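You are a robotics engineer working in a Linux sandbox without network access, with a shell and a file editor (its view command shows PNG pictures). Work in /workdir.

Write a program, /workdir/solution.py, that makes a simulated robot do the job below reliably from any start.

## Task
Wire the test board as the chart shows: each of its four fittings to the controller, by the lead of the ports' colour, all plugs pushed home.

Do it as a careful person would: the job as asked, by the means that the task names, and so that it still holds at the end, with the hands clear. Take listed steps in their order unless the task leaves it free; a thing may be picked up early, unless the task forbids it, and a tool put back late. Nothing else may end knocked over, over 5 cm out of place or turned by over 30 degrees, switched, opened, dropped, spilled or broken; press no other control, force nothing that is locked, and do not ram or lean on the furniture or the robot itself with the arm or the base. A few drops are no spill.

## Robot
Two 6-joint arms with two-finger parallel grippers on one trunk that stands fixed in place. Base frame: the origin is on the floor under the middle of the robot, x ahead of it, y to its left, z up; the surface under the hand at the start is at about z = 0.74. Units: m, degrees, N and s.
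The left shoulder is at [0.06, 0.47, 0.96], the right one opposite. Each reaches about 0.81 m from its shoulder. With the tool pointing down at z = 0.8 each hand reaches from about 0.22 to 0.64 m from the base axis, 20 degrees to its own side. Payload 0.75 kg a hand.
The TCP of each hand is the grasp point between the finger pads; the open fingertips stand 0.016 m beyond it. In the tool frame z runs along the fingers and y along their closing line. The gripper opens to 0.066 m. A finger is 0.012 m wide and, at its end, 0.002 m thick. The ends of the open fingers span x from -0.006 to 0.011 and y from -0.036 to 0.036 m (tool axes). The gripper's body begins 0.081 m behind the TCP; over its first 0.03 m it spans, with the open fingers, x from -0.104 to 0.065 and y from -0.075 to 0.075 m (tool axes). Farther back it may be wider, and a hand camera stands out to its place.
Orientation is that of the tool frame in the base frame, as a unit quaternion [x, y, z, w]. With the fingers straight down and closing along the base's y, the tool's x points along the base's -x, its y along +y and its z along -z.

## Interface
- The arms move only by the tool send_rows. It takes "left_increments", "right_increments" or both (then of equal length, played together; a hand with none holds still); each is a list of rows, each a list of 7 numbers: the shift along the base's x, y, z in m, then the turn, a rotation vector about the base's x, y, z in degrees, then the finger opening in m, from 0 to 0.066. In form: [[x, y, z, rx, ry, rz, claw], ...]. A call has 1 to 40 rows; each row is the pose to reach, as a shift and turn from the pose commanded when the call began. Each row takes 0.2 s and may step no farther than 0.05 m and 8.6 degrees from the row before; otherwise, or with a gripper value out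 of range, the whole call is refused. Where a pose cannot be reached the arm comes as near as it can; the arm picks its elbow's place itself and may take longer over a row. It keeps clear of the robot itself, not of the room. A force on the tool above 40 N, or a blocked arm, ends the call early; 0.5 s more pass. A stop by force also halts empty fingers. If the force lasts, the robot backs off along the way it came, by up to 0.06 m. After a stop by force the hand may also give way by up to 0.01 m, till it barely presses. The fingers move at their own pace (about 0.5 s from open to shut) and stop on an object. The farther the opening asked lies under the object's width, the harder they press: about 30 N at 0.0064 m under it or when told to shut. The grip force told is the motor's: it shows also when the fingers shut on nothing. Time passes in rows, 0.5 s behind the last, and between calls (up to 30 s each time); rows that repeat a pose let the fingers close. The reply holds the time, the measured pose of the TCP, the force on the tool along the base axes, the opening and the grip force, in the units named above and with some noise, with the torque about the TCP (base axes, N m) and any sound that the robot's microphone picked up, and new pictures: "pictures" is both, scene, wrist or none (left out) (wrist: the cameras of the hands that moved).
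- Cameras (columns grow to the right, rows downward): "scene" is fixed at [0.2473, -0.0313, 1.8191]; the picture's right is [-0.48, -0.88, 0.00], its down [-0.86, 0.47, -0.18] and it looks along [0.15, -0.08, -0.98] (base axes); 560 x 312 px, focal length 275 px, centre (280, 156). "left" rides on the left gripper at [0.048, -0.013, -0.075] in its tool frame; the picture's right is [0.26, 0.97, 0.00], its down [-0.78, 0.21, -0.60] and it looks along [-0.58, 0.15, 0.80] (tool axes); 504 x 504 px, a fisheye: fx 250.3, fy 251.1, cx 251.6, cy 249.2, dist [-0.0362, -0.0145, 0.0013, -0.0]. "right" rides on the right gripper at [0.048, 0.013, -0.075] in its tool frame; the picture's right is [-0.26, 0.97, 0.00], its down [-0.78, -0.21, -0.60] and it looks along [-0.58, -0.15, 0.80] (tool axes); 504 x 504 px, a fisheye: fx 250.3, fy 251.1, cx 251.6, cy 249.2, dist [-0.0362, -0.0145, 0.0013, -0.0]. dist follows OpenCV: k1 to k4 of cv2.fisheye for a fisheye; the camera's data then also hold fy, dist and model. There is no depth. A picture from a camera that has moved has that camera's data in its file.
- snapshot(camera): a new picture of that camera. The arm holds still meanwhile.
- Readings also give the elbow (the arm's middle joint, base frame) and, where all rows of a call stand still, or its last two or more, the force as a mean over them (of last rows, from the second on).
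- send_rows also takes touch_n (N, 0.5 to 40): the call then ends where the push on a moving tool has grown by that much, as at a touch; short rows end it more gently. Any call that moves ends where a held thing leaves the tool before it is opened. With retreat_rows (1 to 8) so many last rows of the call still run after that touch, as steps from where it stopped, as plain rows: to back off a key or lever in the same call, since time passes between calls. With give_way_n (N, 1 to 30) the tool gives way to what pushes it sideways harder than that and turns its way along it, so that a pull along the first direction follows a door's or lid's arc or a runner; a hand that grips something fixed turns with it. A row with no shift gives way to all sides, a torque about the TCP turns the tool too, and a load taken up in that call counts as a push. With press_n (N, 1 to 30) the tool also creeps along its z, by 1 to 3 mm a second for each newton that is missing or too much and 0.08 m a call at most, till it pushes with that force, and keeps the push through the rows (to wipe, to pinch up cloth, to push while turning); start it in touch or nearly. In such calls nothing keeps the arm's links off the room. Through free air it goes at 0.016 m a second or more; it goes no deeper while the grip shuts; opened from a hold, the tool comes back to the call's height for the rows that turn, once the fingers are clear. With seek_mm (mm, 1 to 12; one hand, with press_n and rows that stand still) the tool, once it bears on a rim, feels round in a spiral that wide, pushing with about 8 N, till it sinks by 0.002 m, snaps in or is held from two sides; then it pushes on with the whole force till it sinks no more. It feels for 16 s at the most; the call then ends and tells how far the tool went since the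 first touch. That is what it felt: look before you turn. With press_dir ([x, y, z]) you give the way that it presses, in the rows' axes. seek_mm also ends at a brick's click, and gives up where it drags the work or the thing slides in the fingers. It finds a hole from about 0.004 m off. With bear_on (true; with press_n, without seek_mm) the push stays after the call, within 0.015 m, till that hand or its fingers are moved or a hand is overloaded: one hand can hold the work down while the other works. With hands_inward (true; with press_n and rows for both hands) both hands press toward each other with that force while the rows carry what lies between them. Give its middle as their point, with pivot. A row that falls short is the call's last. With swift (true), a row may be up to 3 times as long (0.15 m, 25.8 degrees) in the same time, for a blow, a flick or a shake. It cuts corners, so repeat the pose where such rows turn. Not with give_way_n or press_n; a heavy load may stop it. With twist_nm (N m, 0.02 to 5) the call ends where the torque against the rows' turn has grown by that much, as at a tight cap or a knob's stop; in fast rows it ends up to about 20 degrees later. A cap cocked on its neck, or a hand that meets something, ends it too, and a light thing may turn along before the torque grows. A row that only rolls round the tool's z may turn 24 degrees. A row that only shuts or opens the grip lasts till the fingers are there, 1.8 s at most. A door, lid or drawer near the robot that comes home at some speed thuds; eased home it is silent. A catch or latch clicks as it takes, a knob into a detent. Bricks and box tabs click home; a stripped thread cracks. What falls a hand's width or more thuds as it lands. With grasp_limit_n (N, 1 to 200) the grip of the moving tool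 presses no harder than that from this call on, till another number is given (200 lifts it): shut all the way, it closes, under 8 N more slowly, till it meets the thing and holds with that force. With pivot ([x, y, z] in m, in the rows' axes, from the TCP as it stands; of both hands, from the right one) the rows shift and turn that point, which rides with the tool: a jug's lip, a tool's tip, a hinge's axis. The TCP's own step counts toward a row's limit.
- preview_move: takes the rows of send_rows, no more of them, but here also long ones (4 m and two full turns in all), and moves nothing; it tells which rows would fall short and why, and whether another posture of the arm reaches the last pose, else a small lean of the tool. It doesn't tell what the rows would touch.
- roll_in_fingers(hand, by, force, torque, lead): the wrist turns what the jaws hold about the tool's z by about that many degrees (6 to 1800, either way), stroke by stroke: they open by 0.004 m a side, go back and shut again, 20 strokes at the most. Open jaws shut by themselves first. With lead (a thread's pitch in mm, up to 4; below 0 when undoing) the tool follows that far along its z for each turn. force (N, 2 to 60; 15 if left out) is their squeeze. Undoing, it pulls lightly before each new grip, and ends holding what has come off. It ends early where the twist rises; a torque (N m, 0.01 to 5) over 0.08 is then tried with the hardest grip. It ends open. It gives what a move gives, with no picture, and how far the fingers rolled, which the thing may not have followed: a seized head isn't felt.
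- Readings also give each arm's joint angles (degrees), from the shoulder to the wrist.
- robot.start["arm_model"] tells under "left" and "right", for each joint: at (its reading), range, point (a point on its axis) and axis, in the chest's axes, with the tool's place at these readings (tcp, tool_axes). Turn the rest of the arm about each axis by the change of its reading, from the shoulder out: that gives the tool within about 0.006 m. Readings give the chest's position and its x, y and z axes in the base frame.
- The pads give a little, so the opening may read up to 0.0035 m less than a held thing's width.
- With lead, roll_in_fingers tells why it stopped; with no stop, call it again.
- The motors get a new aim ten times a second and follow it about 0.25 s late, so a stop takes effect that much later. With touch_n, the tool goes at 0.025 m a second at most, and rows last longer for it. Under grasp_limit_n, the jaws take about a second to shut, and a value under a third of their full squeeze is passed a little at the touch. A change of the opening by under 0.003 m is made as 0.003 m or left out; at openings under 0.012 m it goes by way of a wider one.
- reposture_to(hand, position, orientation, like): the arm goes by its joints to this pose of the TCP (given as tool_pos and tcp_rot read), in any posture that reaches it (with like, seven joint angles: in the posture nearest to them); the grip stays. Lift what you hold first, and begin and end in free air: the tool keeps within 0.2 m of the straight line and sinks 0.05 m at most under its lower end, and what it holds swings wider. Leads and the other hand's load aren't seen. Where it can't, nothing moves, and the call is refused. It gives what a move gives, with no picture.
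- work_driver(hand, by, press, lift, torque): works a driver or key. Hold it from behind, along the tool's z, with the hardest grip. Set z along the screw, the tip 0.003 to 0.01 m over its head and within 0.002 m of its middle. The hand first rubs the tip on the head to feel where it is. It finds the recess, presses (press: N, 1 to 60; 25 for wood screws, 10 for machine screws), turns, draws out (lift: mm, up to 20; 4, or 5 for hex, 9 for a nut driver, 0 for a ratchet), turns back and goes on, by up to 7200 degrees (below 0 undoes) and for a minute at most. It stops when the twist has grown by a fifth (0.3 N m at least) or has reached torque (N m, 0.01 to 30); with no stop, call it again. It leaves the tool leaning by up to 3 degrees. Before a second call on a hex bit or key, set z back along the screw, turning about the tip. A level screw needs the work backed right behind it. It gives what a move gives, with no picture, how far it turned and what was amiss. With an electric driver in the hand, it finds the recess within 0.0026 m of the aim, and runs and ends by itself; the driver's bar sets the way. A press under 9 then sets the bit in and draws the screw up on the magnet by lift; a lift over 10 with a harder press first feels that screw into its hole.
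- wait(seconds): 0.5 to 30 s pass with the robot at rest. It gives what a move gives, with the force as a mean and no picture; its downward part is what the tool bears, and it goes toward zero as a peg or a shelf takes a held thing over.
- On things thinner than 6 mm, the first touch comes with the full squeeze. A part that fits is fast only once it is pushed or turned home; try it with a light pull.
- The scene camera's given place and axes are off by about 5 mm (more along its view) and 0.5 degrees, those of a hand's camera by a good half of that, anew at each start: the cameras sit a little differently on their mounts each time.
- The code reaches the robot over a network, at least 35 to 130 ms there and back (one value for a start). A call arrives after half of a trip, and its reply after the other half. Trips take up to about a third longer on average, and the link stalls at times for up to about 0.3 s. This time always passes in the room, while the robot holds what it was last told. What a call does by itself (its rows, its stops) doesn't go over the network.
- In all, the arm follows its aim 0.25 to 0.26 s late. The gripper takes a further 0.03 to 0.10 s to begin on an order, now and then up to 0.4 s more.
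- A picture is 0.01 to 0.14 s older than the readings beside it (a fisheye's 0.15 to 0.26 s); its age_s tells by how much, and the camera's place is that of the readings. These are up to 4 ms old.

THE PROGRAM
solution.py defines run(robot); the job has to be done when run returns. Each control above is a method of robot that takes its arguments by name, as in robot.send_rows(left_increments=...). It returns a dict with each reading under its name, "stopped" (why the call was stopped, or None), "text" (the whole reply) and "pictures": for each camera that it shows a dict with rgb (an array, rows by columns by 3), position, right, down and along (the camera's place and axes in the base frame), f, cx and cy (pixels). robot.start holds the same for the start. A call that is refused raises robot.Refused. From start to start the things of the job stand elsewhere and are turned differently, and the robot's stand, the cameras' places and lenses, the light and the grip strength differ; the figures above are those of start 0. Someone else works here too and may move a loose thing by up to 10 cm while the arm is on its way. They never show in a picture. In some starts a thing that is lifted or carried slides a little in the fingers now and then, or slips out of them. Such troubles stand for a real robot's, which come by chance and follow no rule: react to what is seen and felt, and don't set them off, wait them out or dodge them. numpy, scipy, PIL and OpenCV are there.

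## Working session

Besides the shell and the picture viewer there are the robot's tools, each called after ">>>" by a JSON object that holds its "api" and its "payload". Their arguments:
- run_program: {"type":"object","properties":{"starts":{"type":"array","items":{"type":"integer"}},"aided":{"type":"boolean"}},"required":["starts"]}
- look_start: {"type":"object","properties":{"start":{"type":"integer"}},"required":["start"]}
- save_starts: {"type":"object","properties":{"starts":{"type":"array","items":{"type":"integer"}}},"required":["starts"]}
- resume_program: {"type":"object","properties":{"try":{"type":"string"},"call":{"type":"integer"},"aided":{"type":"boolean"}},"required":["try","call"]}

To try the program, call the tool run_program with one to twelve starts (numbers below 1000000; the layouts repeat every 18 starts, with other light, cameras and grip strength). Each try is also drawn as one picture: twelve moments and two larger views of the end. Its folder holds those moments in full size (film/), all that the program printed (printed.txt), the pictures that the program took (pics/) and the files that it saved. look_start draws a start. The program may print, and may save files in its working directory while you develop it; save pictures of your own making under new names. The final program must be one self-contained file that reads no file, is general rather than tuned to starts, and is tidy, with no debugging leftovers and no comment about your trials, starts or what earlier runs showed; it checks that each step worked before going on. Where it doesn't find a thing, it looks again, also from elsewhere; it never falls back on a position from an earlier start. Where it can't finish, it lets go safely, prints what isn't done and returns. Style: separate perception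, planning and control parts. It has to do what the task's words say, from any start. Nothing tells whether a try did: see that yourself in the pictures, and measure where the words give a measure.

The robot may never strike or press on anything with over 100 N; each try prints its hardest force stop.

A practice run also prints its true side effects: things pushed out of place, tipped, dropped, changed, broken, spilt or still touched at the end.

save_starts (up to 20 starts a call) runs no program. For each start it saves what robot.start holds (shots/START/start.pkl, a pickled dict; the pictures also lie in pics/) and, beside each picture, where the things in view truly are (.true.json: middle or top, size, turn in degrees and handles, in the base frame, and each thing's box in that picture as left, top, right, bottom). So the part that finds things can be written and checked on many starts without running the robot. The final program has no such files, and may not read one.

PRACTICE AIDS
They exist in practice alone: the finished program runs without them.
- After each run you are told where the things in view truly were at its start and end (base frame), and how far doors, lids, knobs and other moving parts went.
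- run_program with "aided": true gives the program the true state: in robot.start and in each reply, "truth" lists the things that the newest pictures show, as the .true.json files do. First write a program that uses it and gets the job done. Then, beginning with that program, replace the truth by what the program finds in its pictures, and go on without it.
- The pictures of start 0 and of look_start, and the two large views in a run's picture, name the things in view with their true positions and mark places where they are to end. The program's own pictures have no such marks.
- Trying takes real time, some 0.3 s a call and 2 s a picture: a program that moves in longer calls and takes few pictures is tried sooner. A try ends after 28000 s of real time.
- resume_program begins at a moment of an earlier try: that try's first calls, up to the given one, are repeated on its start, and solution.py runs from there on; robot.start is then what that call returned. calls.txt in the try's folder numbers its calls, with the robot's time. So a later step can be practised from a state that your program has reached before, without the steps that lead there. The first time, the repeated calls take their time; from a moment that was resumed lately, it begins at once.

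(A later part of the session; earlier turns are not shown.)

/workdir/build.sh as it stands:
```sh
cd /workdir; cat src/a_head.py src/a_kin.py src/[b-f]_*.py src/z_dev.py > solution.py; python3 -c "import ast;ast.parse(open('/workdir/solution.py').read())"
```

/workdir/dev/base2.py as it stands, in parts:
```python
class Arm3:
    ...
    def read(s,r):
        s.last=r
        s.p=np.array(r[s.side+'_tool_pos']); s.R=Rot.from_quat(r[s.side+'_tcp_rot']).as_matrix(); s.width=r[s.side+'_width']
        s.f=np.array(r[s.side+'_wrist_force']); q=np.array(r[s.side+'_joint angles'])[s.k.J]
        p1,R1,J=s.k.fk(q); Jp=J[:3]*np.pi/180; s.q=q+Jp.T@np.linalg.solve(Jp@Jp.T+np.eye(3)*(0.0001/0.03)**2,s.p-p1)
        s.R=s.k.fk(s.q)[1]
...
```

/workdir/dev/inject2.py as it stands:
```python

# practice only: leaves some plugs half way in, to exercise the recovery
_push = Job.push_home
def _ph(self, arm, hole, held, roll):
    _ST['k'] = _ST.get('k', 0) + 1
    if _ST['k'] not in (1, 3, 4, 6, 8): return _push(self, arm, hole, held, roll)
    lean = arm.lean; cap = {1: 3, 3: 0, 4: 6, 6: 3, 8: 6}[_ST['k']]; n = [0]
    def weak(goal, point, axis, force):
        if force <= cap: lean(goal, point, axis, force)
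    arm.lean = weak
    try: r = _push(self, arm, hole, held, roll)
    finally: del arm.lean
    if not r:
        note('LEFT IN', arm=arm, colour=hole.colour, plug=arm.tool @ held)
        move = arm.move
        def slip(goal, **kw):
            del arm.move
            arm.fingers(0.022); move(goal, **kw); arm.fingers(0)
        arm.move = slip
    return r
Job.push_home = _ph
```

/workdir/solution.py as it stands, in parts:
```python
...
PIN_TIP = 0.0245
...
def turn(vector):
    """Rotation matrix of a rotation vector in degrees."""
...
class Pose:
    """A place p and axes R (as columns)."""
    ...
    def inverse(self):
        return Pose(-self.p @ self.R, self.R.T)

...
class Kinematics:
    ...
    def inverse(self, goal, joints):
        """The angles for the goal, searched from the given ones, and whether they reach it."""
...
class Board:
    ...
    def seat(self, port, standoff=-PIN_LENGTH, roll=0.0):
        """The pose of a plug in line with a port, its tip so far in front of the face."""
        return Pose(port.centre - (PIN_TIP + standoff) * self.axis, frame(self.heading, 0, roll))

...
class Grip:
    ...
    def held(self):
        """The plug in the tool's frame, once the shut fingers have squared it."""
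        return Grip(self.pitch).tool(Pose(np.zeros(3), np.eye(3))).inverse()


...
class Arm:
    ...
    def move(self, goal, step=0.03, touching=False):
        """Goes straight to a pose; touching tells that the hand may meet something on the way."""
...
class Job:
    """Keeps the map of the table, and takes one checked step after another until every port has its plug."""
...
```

>>> {"api": "run_program", "payload": {"starts": [324,318], "aided": true}}

```text
start 324: the program ran to its end; ended at 818 s after 604 calls; force stops 0; side effects: none; picture: runs/047_start324/film.png
truly, at the start (base frame, m): red lead middle [0.363, 0.045, 0.743]; red plug middle [0.473, 0.09, 0.747], turned -82.0 degrees; red plug middle [0.481, 0.03, 0.747], turned -82.0 degrees; yellow lead middle [0.379, 0.177, 0.743]; yellow plug middle [0.497, 0.188, 0.747], turned -99.0 degrees; yellow plug middle [0.488, 0.128, 0.747], turned -99.0 degrees; blue lead middle [0.349, -0.213, 0.743]; blue plug middle [0.451, -0.273, 0.747], turned -106.0 degrees; blue plug middle [0.468, -0.216, 0.747], turned -106.0 degrees; green lead middle [0.324, -0.087, 0.743]; green plug middle [0.417, -0.161, 0.747], turned -114.0 degrees; green plug middle [0.441, -0.107, 0.747], turned -114.0 degrees
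truly, at the end (base frame, m): red lead middle [0.441, 0.122, 0.766]; red plug middle [0.529, 0.26, 0.779], turned -90.0 degrees; red plug middle [0.529, -0.015, 0.779], turned -90.0 degrees; yellow lead middle [0.418, 0.09, 0.759]; yellow plug middle [0.529, 0.15, 0.779], turned -90.0 degrees; yellow plug middle [0.529, 0.035, 0.779], turned -89.0 degrees; blue lead middle [0.418, -0.174, 0.759]; blue plug middle [0.529, -0.23, 0.779], turned -90.0 degrees; blue plug middle [0.529, -0.115, 0.779], turned -90.0 degrees; green lead middle [0.442, -0.202, 0.767]; green plug middle [0.529, -0.34, 0.779], turned -90.0 degrees; green plug middle [0.529, -0.065, 0.779], turned -90.0 degrees; brown box lid flap middle [0.425, 0.533, 0.741], turned to 0.0 degrees (shut 90.0, open 0.0); brown box right lid wing middle [0.314, 0.631, 0.741], turned to 0.0 degrees (shut 90.0, open 0.0); brown box lid middle [0.425, 0.634, 0.741], turned to 0.0 degrees (shut 90.0, open 0.0); brown box left lid wing middle [0.536, 0.631, 0.741], turned to 0.0 degrees (shut 90.0, open 0.0)
truly, parts that move: brown box lid flap turns from 90 (shut) to 0 (open) degrees: 0 at the start, 0 to 0 on the way, 0 at the end; brown box right lid wing turns from 90 (shut) to 0 (open) degrees: 0 at the start, 0 to 0 on the way, 0 at the end; brown box lid turns from 90 (shut) to 0 (open) degrees: 0 at the start, 0 to 0 on the way, 0 at the end; brown box left lid wing turns from 90 (shut) to 0 (open) degrees: 0 at the start, 0 to 0 on the way, 0 at the end; brown box right back ear turns from 90 (shut) to 0 (open) degrees: 0 at the start, 0 to 0 on the way, 0 at the end

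start 318: the program ran to its end; ended at 800 s after 586 calls; force stops 0; side effects: none; picture: runs/047_start318/film.png
truly, at the start (base frame, m): red lead middle [0.269, -0.033, 0.743]; red plug middle [0.352, 0.051, 0.747], turned -59.0 degrees; red plug middle [0.383, 0.0, 0.747], turned -59.0 degrees; yellow lead middle [0.282, 0.26, 0.743]; yellow plug middle [0.393, 0.219, 0.747], turned -125.0 degrees; yellow plug middle [0.359, 0.169, 0.747], turned -125.0 degrees; blue lead middle [0.337, -0.303, 0.743]; blue plug middle [0.453, -0.276, 0.747], turned -63.0 degrees; blue plug middle [0.426, -0.223, 0.747], turned -63.0 degrees; green lead middle [0.323, -0.109, 0.743]; green plug middle [0.435, -0.148, 0.747], turned -95.0 degrees; green plug middle [0.439, -0.088, 0.747], turned -95.0 degrees
truly, at the end (base frame, m): red lead middle [0.391, 0.123, 0.766]; red plug middle [0.479, 0.26, 0.779], turned -90.0 degrees; red plug middle [0.479, -0.015, 0.779], turned -90.0 degrees; yellow lead middle [0.368, 0.093, 0.759]; yellow plug middle [0.479, 0.15, 0.779], turned -89.0 degrees; yellow plug middle [0.479, 0.035, 0.779], turned -90.0 degrees; blue lead middle [0.368, -0.173, 0.76]; blue plug middle [0.479, -0.23, 0.779], turned -90.0 degrees; blue plug middle [0.479, -0.115, 0.779], turned -90.0 degrees; green lead middle [0.392, -0.202, 0.765]; green plug middle [0.479, -0.34, 0.779], turned -90.0 degrees; green plug middle [0.479, -0.065, 0.779], turned -89.0 degrees; brown box lid flap middle [0.375, 0.533, 0.741], turned to 0.0 degrees (shut 90.0, open 0.0); brown box lid middle [0.375, 0.635, 0.741], turned to 0.0 degrees (shut 90.0, open 0.0); brown box left lid wing middle [0.486, 0.631, 0.741], turned to 0.0 degrees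 (shut 90.0, open 0.0); brown box back wall middle [0.375, 0.741, 0.741], turned to -0.0 degrees (shut 90.0, open 0.0)
truly, parts that move: brown box lid flap turns from 90 (shut) to 0 (open) degrees: 0 at the start, 0 to 0 on the way, 0 at the end; brown box lid turns from 90 (shut) to 0 (open) degrees: 0 at the start, 0 to 0 on the way, 0 at the end; brown box right lid wing turns from 90 (shut) to 0 (open) degrees: 0 at the start, 0 to 0 on the way, 0 at the end; brown box left lid wing turns from 90 (shut) to 0 (open) degrees: 0 at the start, 0 to 0 on the way, 0 at the end; brown box back wall turns from 90 (shut) to 0 (open) degrees: -0 at the start, -0 to -0 on the way, -0 at the end
```

```bash
cd /workdir && cp tmp/release_044.py solution.py; for r in 047_start324 047_start318; do echo $r; grep -E "PLAN|LEFT|SETBACK|AGAIN|HEARD|END|check" runs/$r/notes.txt | cut -c1-130; done; grep -A12 -m2 "again 3" runs/047_start324/notes.txt | cut -c1-100
```

```text
047_start324
22 PLAN red [0.479 0.037 0.747] 7 to [ 0.544 -0.008  0.779] left 30 0 0 3.3 0 False 
49 LEFT IN true [0.522, -0.015, 0.78] yaw 1.0 tilt 88 est-true [1.3 5.6 0.6]
58 check red None 0.0 True 
58 SETBACK the red plug slipped out of the fingers 
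60 PLAN yellow [0.486 0.134 0.747] -9 to [0.546 0.041 0.779] left 25 0 0 1.0 0 False 
95 check yellow 0.0004 0.0 False 
95 PLAN yellow [0.499 0.19  0.747] 20 to [0.544 0.156 0.779] left 25 0 0 0.0 0 False 
117 LEFT IN true [0.52, 0.15, 0.778] yaw -1.0 tilt 92 est-true [-1.4  6.1  1.6]
126 check yellow None 0.0 True 
126 SETBACK the yellow plug slipped out of the fingers 
128 PLAN green [ 0.444 -0.102  0.747] -24 to [ 0.546 -0.059  0.779] right 25 0 0 0.5 0 False 
159 LEFT IN true [0.524, -0.065, 0.78] yaw -1.0 tilt 87 est-true [ 0.7  5.7 -1.7]
170 check green None 0.0 True 
170 SETBACK the green plug slipped out of the fingers 
172 PLAN green [ 0.42  -0.158  0.747] -39 to [ 0.543 -0.338  0.779] right 20 0 0 3.5 0 True 
195 PLAN green [ 0.5   -0.069  0.747] -2 to [ 0.543 -0.061  0.779] right 30 0 0 4.3 0 True 
214 PLAN blue [ 0.469 -0.212  0.747] -10 to [ 0.544 -0.111  0.779] right 25 0 0 0.0 0 False 
252 check blue -0.0016 0.0 False 
252 PLAN blue [ 0.453 -0.269  0.747] -36 to [ 0.544 -0.227  0.779] right 25 0 0 0.1 0 False 
279 LEFT IN true [0.522, -0.229, 0.78] yaw -1.0 tilt 87 est-true [ 0.8  2.7 -0.2]
288 check blue None 0.0 True 
288 SETBACK the blue plug slipped out of the fingers 
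298 PLAN red [0.457 0.089 0.747] 19 to [0.543 0.264 0.779] left 25 0 0 0.4 0 False 
335 check red -0.0001 0.0 False 
339 PLAN yellow [0.521 0.158 0.747] 16 to [0.543 0.154 0.779] left 25 0 0 0.0 0 False 
366 LEFT IN true [0.523, 0.15, 0.779] yaw 0.0 tilt 89 est-true [-1.   4.4  0.9]
377 check yellow None 0.0 True 
377 SETBACK the yellow plug slipped out of the fingers 
379 PLAN blue [ 0.517 -0.209  0.747] -5 to [ 0.544 -0.227  0.779] right 25 0 0 0.1 0 False 
415 check blue -0.0019 0.0 False 
415 PLAN green [ 0.419 -0.188  0.747] -30 to [ 0.545 -0.337  0.779] right 20 0 0 0.5 0 False 
452 check green -0.0011 0.0 False 
462 PLAN green [ 0.455 -0.098  0.747] 50 to [ 0.544 -0.061  0.779] right 25 0 0 1.8 0 False 
481 PLAN green [ 0.449 -0.145  0.747] 32 to [ 0.544 -0.061  0.779] right 20 -7 0 2.3 0 False 
516 check green -0.0011 0.0 False 
516 PLAN yellow [0.519 0.162 0.747] 6 to [0.543 0.154 0.779] left 25 0 0 0.0 0 False 
552 check yellow -0.0003 0.0 False 
552 PLAN red [0.479 0.055 0.747] -54 to [ 0.544 -0.011  0.779] left 25 0 0 3.3 0 False 
585 check red -0.0006 0.0 False 
587 check red -0.0002 -0.0001 False 
589 check yellow -0.0006 -0.0003 False 
591 check yellow -0.0013 0.0003 False 
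593 check red -0.0002 -0.0006 False 
596 check green -0.0009 -0.0011 False 
598 check blue -0.0007 -0.0016 False 
600 check blue -0.0016 -0.0019 False 
602 check green -0.001 -0.0011 False 
603 END 8  
047_start318
24 PLAN red [ 0.388 -0.005  0.747] 31 to [ 0.499 -0.018  0.779] right 25 0 0 0.4 0 False 
47 LEFT IN true [0.469, -0.016, 0.777] yaw 1.0 tilt 91 est-true [ 4.2 -2.4  1.3]
56 check red None 0.0 True 
56 SETBACK the red plug slipped out of the fingers 
58 PLAN red [0.358 0.053 0.747] 45 to [0.499 0.261 0.779] left 20 0 0 1.8 0 True 
84 PLAN green [ 0.446 -0.09   0.747] -3 to [ 0.5   -0.062  0.779] right 25 0 0 0.0 0 False 
121 check green -0.0009 0.0 False 
121 PLAN green [ 0.441 -0.145  0.747] -4 to [ 0.502 -0.337  0.779] right 30 0 0 2.9 0 True 
141 PLAN blue [ 0.432 -0.22   0.747] 27 to [ 0.5   -0.113  0.779] right 20 -7 0 2.2 0 False 
164 LEFT IN true [0.471, -0.115, 0.779] yaw 0.0 tilt 90 est-true [5.7 2.4 0. ]
173 check blue None 0.0 True 
173 SETBACK the blue plug slipped out of the fingers 
175 PLAN blue [ 0.463 -0.269  0.747] -19 to [ 0.502 -0.227  0.779] right 25 0 0 0.1 0 False 
202 LEFT IN true [0.472, -0.23, 0.78] yaw 0.0 tilt 88 est-true [ 7.9  2.9 -1. ]
211 check blue None 0.0 True 
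211 SETBACK the blue plug slipped out of the fingers 
213 PLAN blue [ 0.478 -0.114  0.747] 13 to [ 0.501 -0.112  0.779] right 25 0 0 0.0 0 False 
250 check blue -0.002 0.0 False 
250 PLAN red [ 0.462 -0.007  0.747] -9 to [ 0.5   -0.012  0.779] right 30 0 0 2.1 0 False 
276 LEFT IN true [0.471, -0.015, 0.779] yaw 0.0 tilt 90 est-true [6.  2.6 0.1]
285 check red None 0.0 True 
285 SETBACK the red plug slipped out of the fingers 
287 PLAN yellow [0.362 0.167 0.747] -34 to [0.5   0.038 0.779] left 15 0 0 2.3 0 False 
324 check yellow -0.0006 0.0 False 
324 PLAN yellow [0.405 0.217 0.747] 42 to [0.498 0.154 0.779] left 25 0 0 0.0 0 False 
351 LEFT IN true [0.474, 0.15, 0.778] yaw 0.0 tilt 92 est-true [1.3 3.5 1.5]
362 check yellow None 0.0 True 
362 SETBACK the yellow plug slipped out of the fingers 
364 PLAN yellow [0.469 0.156 0.747] 10 to [0.498 0.154 0.779] left 25 0 0 0.0 0 False 
399 check yellow -0.001 0.0 False 
399 PLAN red [0.42  0.12  0.747] 27 to [0.497 0.265 0.779] left 25 0 0 0.4 0 False 
435 check red 0.0002 0.0 False 
439 PLAN blue [ 0.473 -0.222  0.747] -8 to [ 0.502 -0.226  0.779] right 25 0 0 0.1 0 False 
476 check blue -0.0017 0.0 False 
476 PLAN green [ 0.428 -0.185  0.747] -34 to [ 0.503 -0.336  0.779] right 25 0 0 0.5 0 False 
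512 check green -0.0009 0.0 False 
512 PLAN red [0.451 0.033 0.747] -40 to [ 0.5   -0.011  0.779] left 25 0 0 1.6 0 False 
531 PLAN red [0.411 0.087 0.747] -18 to [ 0.5   -0.011  0.779] left 25 0 0 1.7 0 False 
567 check red -0.0007 0.0 False 
569 check red -0.0003 0.0002 False 
571 check yellow -0.0008 -0.001 False 
573 check yellow -0.0008 -0.0006 False 
575 check red -0.001 -0.0007 False 
578 check green -0.0009 -0.0009 False 
580 check blue -0.0017 -0.002 False 
582 check blue -0.0016 -0.0017 False 
584 check green -0.0009 -0.0009 False 
585 END 8  
```

```bash
cd /workdir && python3 - <<'EOF'
s=open('dev/inject2.py').read()
s=s.replace("if _ST['k'] not in (1, 3, 4, 6, 8): return","if _ST['k'] > 7: raise KeyboardInterrupt\n    if False: return")
s=s.replace("cap = {1: 3, 3: 0, 4: 6, 6: 3, 8: 6}[_ST['k']]; n = [0]","cap = (9, 12, 12, 9, 15, 15, 12)[_ST['k'] - 1]\n    if _ST['k'] in (2, 3, 5, 6): held = held @ Pose([PIN_TIP, 0, 0], np.eye(3)) @ Pose([0, 0, 0], turn([0, (-6, 6)[_ST['k'] % 2], 0])) @ Pose([-PIN_TIP, 0, 0], np.eye(3)); arm.move(self.board.seat(hole, 0.032, roll) @ held.inverse(), step=0.008)")
s+='''
_wire = Job.wire
def _w(self):
    try: _wire(self)
    except KeyboardInterrupt: pass
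Job.wire = _w
'''
open('dev/inject2.py','w').write(s)
EOF
sh build.sh && cat dev/inject2.py >> solution.py
```

```text
(no output)
```

>>> {"api": "run_program", "payload": {"starts": [324,329], "aided": true}}

```text
start 324: the program ran to its end; ended at 536 s after 376 calls; force stops 0; side effects: tb red lead a is still touched; picture: runs/048_start324/film.png
truly, at the start (base frame, m): red lead middle [0.363, 0.045, 0.743]; red plug middle [0.473, 0.09, 0.747], turned -82.0 degrees; red plug middle [0.481, 0.03, 0.747], turned -82.0 degrees; yellow lead middle [0.379, 0.177, 0.743]; yellow plug middle [0.497, 0.188, 0.747], turned -99.0 degrees; yellow plug middle [0.488, 0.128, 0.747], turned -99.0 degrees; blue lead middle [0.349, -0.213, 0.743]; blue plug middle [0.451, -0.273, 0.747], turned -106.0 degrees; blue plug middle [0.468, -0.216, 0.747], turned -106.0 degrees; green lead middle [0.324, -0.087, 0.743]; green plug middle [0.417, -0.161, 0.747], turned -114.0 degrees; green plug middle [0.441, -0.107, 0.747], turned -114.0 degrees
truly, at the end (base frame, m): red lead middle [0.405, 0.141, 0.752]; red plug middle [0.49, 0.26, 0.779], turned -91.0 degrees; red plug middle [0.505, -0.002, 0.747], turned -130.0 degrees; yellow lead middle [0.402, 0.108, 0.744]; yellow plug middle [0.516, 0.152, 0.747], turned -81.0 degrees; yellow plug middle [0.512, 0.041, 0.747], turned -113.0 degrees; blue lead middle [0.39, -0.211, 0.744]; blue plug middle [0.515, -0.231, 0.747], turned -87.0 degrees; blue plug middle [0.479, -0.119, 0.747], turned -59.0 degrees; green lead middle [0.403, -0.237, 0.753]; green plug middle [0.529, -0.34, 0.779], turned -90.0 degrees; green plug middle [0.44, -0.068, 0.747], turned -31.0 degrees; brown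 box lid flap middle [0.425, 0.533, 0.741], turned to 0.0 degrees (shut 90.0, open 0.0); brown box left lid wing middle [0.536, 0.631, 0.741], turned to 0.0 degrees (shut 90.0, open 0.0); notebook middle [0.84, 0.4, 0.746], turned -98.0 degrees; brown box lid middle [0.425, 0.634, 0.741], turned to 0.0 degrees (shut 90.0, open 0.0)
truly, parts that move: brown box lid flap turns from 90 (shut) to 0 (open) degrees: 0 at the start, 0 to 0 on the way, 0 at the end; brown box right lid wing turns from 90 (shut) to 0 (open) degrees: 0 at the start, 0 to 0 on the way, 0 at the end; brown box lid turns from 90 (shut) to 0 (open) degrees: 0 at the start, 0 to 0 on the way, 0 at the end; brown box left lid wing turns from 90 (shut) to 0 (open) degrees: 0 at the start, 0 to 0 on the way, 0 at the end

start 329: the program ran to its end; ended at 494 s after 348 calls; force stops 0; side effects: tb red lead b is still touched; picture: runs/048_start329/film.png
truly, at the start (base frame, m): red lead middle [0.321, -0.08, 0.743]; red plug middle [0.433, -0.04, 0.747], turned -85.0 degrees; red plug middle [0.438, -0.1, 0.747], turned -85.0 degrees; yellow lead middle [0.337, 0.141, 0.743]; yellow plug middle [0.452, 0.111, 0.747], turned -119.0 degrees; yellow plug middle [0.423, 0.059, 0.747], turned -119.0 degrees; blue lead middle [0.332, -0.313, 0.743]; blue plug middle [0.439, -0.364, 0.747], turned -101.0 degrees; blue plug middle [0.45, -0.305, 0.747], turned -101.0 degrees; green lead middle [0.322, -0.228, 0.743]; green plug middle [0.44, -0.236, 0.747], turned -79.0 degrees; green plug middle [0.429, -0.178, 0.747], turned -79.0 degrees
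truly, at the end (base frame, m): red lead middle [0.329, 0.03, 0.752]; red plug middle [0.418, 0.16, 0.747], turned -52.0 degrees; red plug middle [0.437, -0.065, 0.78], turned -89.0 degrees; yellow lead middle [0.352, 0.045, 0.744]; yellow plug middle [0.465, 0.1, 0.747], turned -82.0 degrees; yellow plug middle [0.464, -0.013, 0.747], turned -104.0 degrees; blue lead middle [0.361, -0.234, 0.752]; blue plug middle [0.479, -0.28, 0.779], turned -90.0 degrees; blue plug middle [0.466, -0.162, 0.747], turned -73.0 degrees; green lead middle [0.351, -0.154, 0.75]; green plug middle [0.441, -0.234, 0.747], turned -102.0 degrees; green plug middle [0.479, -0.115, 0.778], turned -90.0 degrees; brown box lid flap middle [0.375, 0.483, 0.741], turned to 0.0 degrees (shut 90.0, open 0.0); brown box right lid wing middle [0.264, 0.581, 0.741], turned to 0.0 degrees (shut 90.0, open 0.0); wiring chart middle [0.729, -0.142, 0.873], turned -92.0 degrees; brown box lid middle [0.375, 0.585, 0.741], turned to 0.0 degrees (shut 90.0, open 0.0)
truly, parts that move: brown box lid flap turns from 90 (shut) to 0 (open) degrees: 0 at the start, 0 to 0 on the way, 0 at the end; brown box lid turns from 90 (shut) to 0 (open) degrees: 0 at the start, 0 to 0 on the way, 0 at the end; brown box right lid wing turns from 90 (shut) to 0 (open) degrees: 0 at the start, 0 to 0 on the way, 0 at the end; brown box left lid wing turns from 90 (shut) to 0 (open) degrees: 0 at the start, 0 to 0 on the way, 0 at the end
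```

```bash
cd /workdir && cp tmp/release_044.py solution.py; for r in runs/048_start*; do echo $r; grep -E "PLAN|LEFT|SETBACK|AGAIN|again|HEARD|END|check|push" $r/notes.txt | cut -c1-110; done
```

```text
runs/048_start324
22 PLAN red [0.478 0.037 0.747] 8 to [ 0.543 -0.008  0.779] left 30 0 0 3.4 0 False 
53 push [ 5.6 -0.1 -0.9]  27 None true [0.525, -0.015, 0.778] yaw 0.0 tilt 92 est-true [-0.3  6.3  1.8]
54 LEFT IN true [0.525, -0.015, 0.778] yaw 0.0 tilt 92 est-true [-0.5  6.2  1.9]
65 check red None 0.0 True 
65 SETBACK the red plug slipped out of the fingers 
67 PLAN yellow [0.486 0.136 0.747] -9 to [0.544 0.041 0.779] left 25 0 0 0.9 0 False 
95 push [ 4.5 -0.5 -0. ]  27 None true [0.524, 0.035, 0.782] yaw 0.0 tilt 83 est-true [ 0.1  5.7 -2.6]
96 LEFT IN true [0.524, 0.035, 0.782] yaw 0.0 tilt 84 est-true [-0.   5.6 -2.6]
107 check yellow None 0.0 True 
107 SETBACK the yellow plug slipped out of the fingers 
109 PLAN yellow [0.497 0.189 0.747] 23 to [0.543 0.156 0.779] left 25 0 0 0.0 0 False 
137 push [ 3.7 -0.3  0.2]  27 None true [0.524, 0.15, 0.776] yaw 0.0 tilt 96 est-true [-1.9  5.6  3.7]
138 LEFT IN true [0.524, 0.15, 0.776] yaw 0.0 tilt 96 est-true [-2.   5.5  3.7]
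149 check yellow None 0.0 True 
149 SETBACK the yellow plug slipped out of the fingers 
151 PLAN green [ 0.442 -0.102  0.747] -24 to [ 0.545 -0.061  0.779] right 25 0 0 0.4 0 False 
178 push [ 4.7 -0.3  0.3]  27 None true [0.524, -0.065, 0.78] yaw 0.0 tilt 88 est-true [ 2.4  3.1 -0.8]
179 LEFT IN true [0.524, -0.065, 0.78] yaw 0.0 tilt 88 est-true [ 2.5  3.2 -1.1]
190 check green None 0.0 True 
190 SETBACK the green plug slipped out of the fingers 
192 PLAN green [ 0.421 -0.161  0.747] -39 to [ 0.545 -0.338  0.779] right 20 0 0 3.3 0 True 
216 PLAN green [ 0.497 -0.072  0.747] -3 to [ 0.544 -0.062  0.779] right 30 0 0 3.8 0 True 
235 PLAN blue [ 0.47  -0.215  0.747] -10 to [ 0.545 -0.111  0.779] right 25 0 0 0.0 0 False 
264 push [4.5 0.2 0.4]  27 None true [0.525, -0.115, 0.777] yaw 0.0 tilt 94 est-true [-0.3  3.7  3.2]
265 LEFT IN true [0.525, -0.115, 0.777] yaw 0.0 tilt 95 est-true [-0.3  3.8  3. ]
276 check blue None 0.0 True 
276 SETBACK the blue plug slipped out of the fingers 
278 PLAN blue [ 0.453 -0.269  0.747] -38 to [ 0.545 -0.227  0.779] right 25 0 0 0.2 0 False 
308 push [ 4.3 -0.3 -0.3]  27 None true [0.524, -0.23, 0.782] yaw 0.0 tilt 83 est-true [ 1.   2.9 -1.6]
309 LEFT IN true [0.524, -0.23, 0.782] yaw 0.0 tilt 83 est-true [ 0.7  3.1 -1.5]
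320 check blue None 0.0 True 
320 SETBACK the blue plug slipped out of the fingers 
322 PLAN green [ 0.42  -0.19   0.747] -35 to [ 0.546 -0.338  0.779] right 20 0 0 0.5 0 False 
350 push [8.9 0.1 0.4] snap 12 None true [0.529, -0.34, 0.78] yaw 0.0 tilt 88 est-true [1.3 3.  1.3]
357 check green -0.0014 0.0 False 
359 PLAN red [0.473 0.094 0.747] 15 to [0.543 0.264 0.779] left 25 0 0 0.4 0 False 
375 END 8 r-18,0 r-3,-32 y8,-32 y4,-32 b7,-32 b-29,-32 g21,0 g-68,-32 
runs/048_start329
24 PLAN red [ 0.435 -0.042  0.747] 4 to [0.497 0.209 0.779] left 25 -7 0 3.4 0 False 
52 push [4.1 0.5 0.3]  27 None true [0.475, 0.21, 0.779] yaw 0.0 tilt 90 est-true [ 0.7 -0.1  0.3]
53 LEFT IN true [0.475, 0.21, 0.779] yaw 0.0 tilt 90 est-true [ 0.6 -0.   0.6]
64 check red None 0.0 True 
64 SETBACK the red plug slipped out of the fingers 
70 PLAN red [ 0.409 -0.015  0.747] -57 to [ 0.495 -0.066  0.779] right 20 7 0 4.4 0 False 
99 push [ 4.   0.7 -0. ]  27 None true [0.474, -0.065, 0.782] yaw 0.0 tilt 84 est-true [ 0.2  0.  -1.8]
100 LEFT IN true [0.474, -0.065, 0.782] yaw 0.0 tilt 84 est-true [-0.1 -0.3 -1.6]
111 check red None 0.0 True 
111 SETBACK the red plug slipped out of the fingers 
113 PLAN yellow [0.424 0.058 0.747] -29 to [ 0.496 -0.014  0.779] left 25 0 0 1.7 0 False 
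142 push [ 1.9  0.2 -0.5]  27 None true [0.473, -0.015, 0.776] yaw 0.0 tilt 98 est-true [1.1 2.4 3.8]
143 LEFT IN true [0.473, -0.015, 0.776] yaw 0.0 tilt 98 est-true [1.1 2.4 4.2]
154 check yellow None 0.0 True 
154 SETBACK the yellow plug slipped out of the fingers 
156 PLAN yellow [0.458 0.115 0.747] -9 to [0.495 0.102 0.779] left 25 0 0 0.0 0 False 
182 push [ 3.1  0.3 -0.4]  27 None true [0.475, 0.1, 0.778] yaw 0.0 tilt 92 est-true [-0.2  3.1  1.7]
183 LEFT IN true [0.475, 0.1, 0.778] yaw 0.0 tilt 92 est-true [-0.2  2.9  1.8]
194 check yellow None 0.0 True 
194 SETBACK the yellow plug slipped out of the fingers 
196 PLAN green [ 0.431 -0.177  0.747] 11 to [ 0.496 -0.113  0.779] right 25 0 0 1.2 0 False 
225 push [ 3.7  0.7 -0.5]  27 None true [0.474, -0.115, 0.777] yaw 0.0 tilt 95 est-true [1.6 2.  2.7]
226 LEFT IN true [0.474, -0.115, 0.777] yaw 0.0 tilt 95 est-true [1.5 1.8 2.9]
235 check green 0.0063 0.0 False 
242 again 3 [ 0.5 -0.4  1.1]  0.0129 
243 again 6 [ 0.5 -0.1  1. ]  0.0129 
244 again 9 [0.6 0.  1.1]  0.0129 
245 again 12 [0.8 0.1 1. ]  0.0129 
246 again 15 [ 1.2 -0.   1. ]  0.0129 
247 again 18 [1.7 0.1 1. ]  0.0129 
248 again 21 [5.4 0.1 1.6] snap 0.0129 
248 AGAIN green 0.0 24 snap 
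254 check green 0.0011 0.0 False 
254 SETBACK the green plug slipped out of the fingers 
254 PLAN blue [ 0.454 -0.305  0.747] -11 to [ 0.496 -0.163  0.779] right 25 0 0 1.2 0 False 
282 push [ 4.4  0.6 -0.1]  27 None true [0.475, -0.165, 0.781] yaw 0.0 tilt 84 est-true [ 0.7  1.9 -1.1]
283 LEFT IN true [0.475, -0.165, 0.781] yaw 0.0 tilt 84 est-true [ 0.5  1.7 -0.9]
294 check blue None 0.0 True 
294 SETBACK the blue plug slipped out of the fingers 
296 PLAN blue [ 0.443 -0.36   0.747] -38 to [ 0.497 -0.278  0.779] right 25 0 0 0.4 0 False 
324 push [ 7.5  1.4 -0.2] snap 12 None true [0.478, -0.28, 0.779] yaw 0.0 tilt 90 est-true [2.7 2.5 1. ]
331 check blue -0.0013 0.0 False 
331 PLAN red [ 0.446 -0.06   0.747] -32 to [ 0.496 -0.063  0.779] right 25 0 0 0.8 0 False 
347 END 8 r-47,-32 r-28,1 y1,-32 y-1,-32 b14,0 b2,-32 g-24,-32 g14,-1 
```

```bash
cd /workdir && sh build.sh
```

```text
(no output)
```

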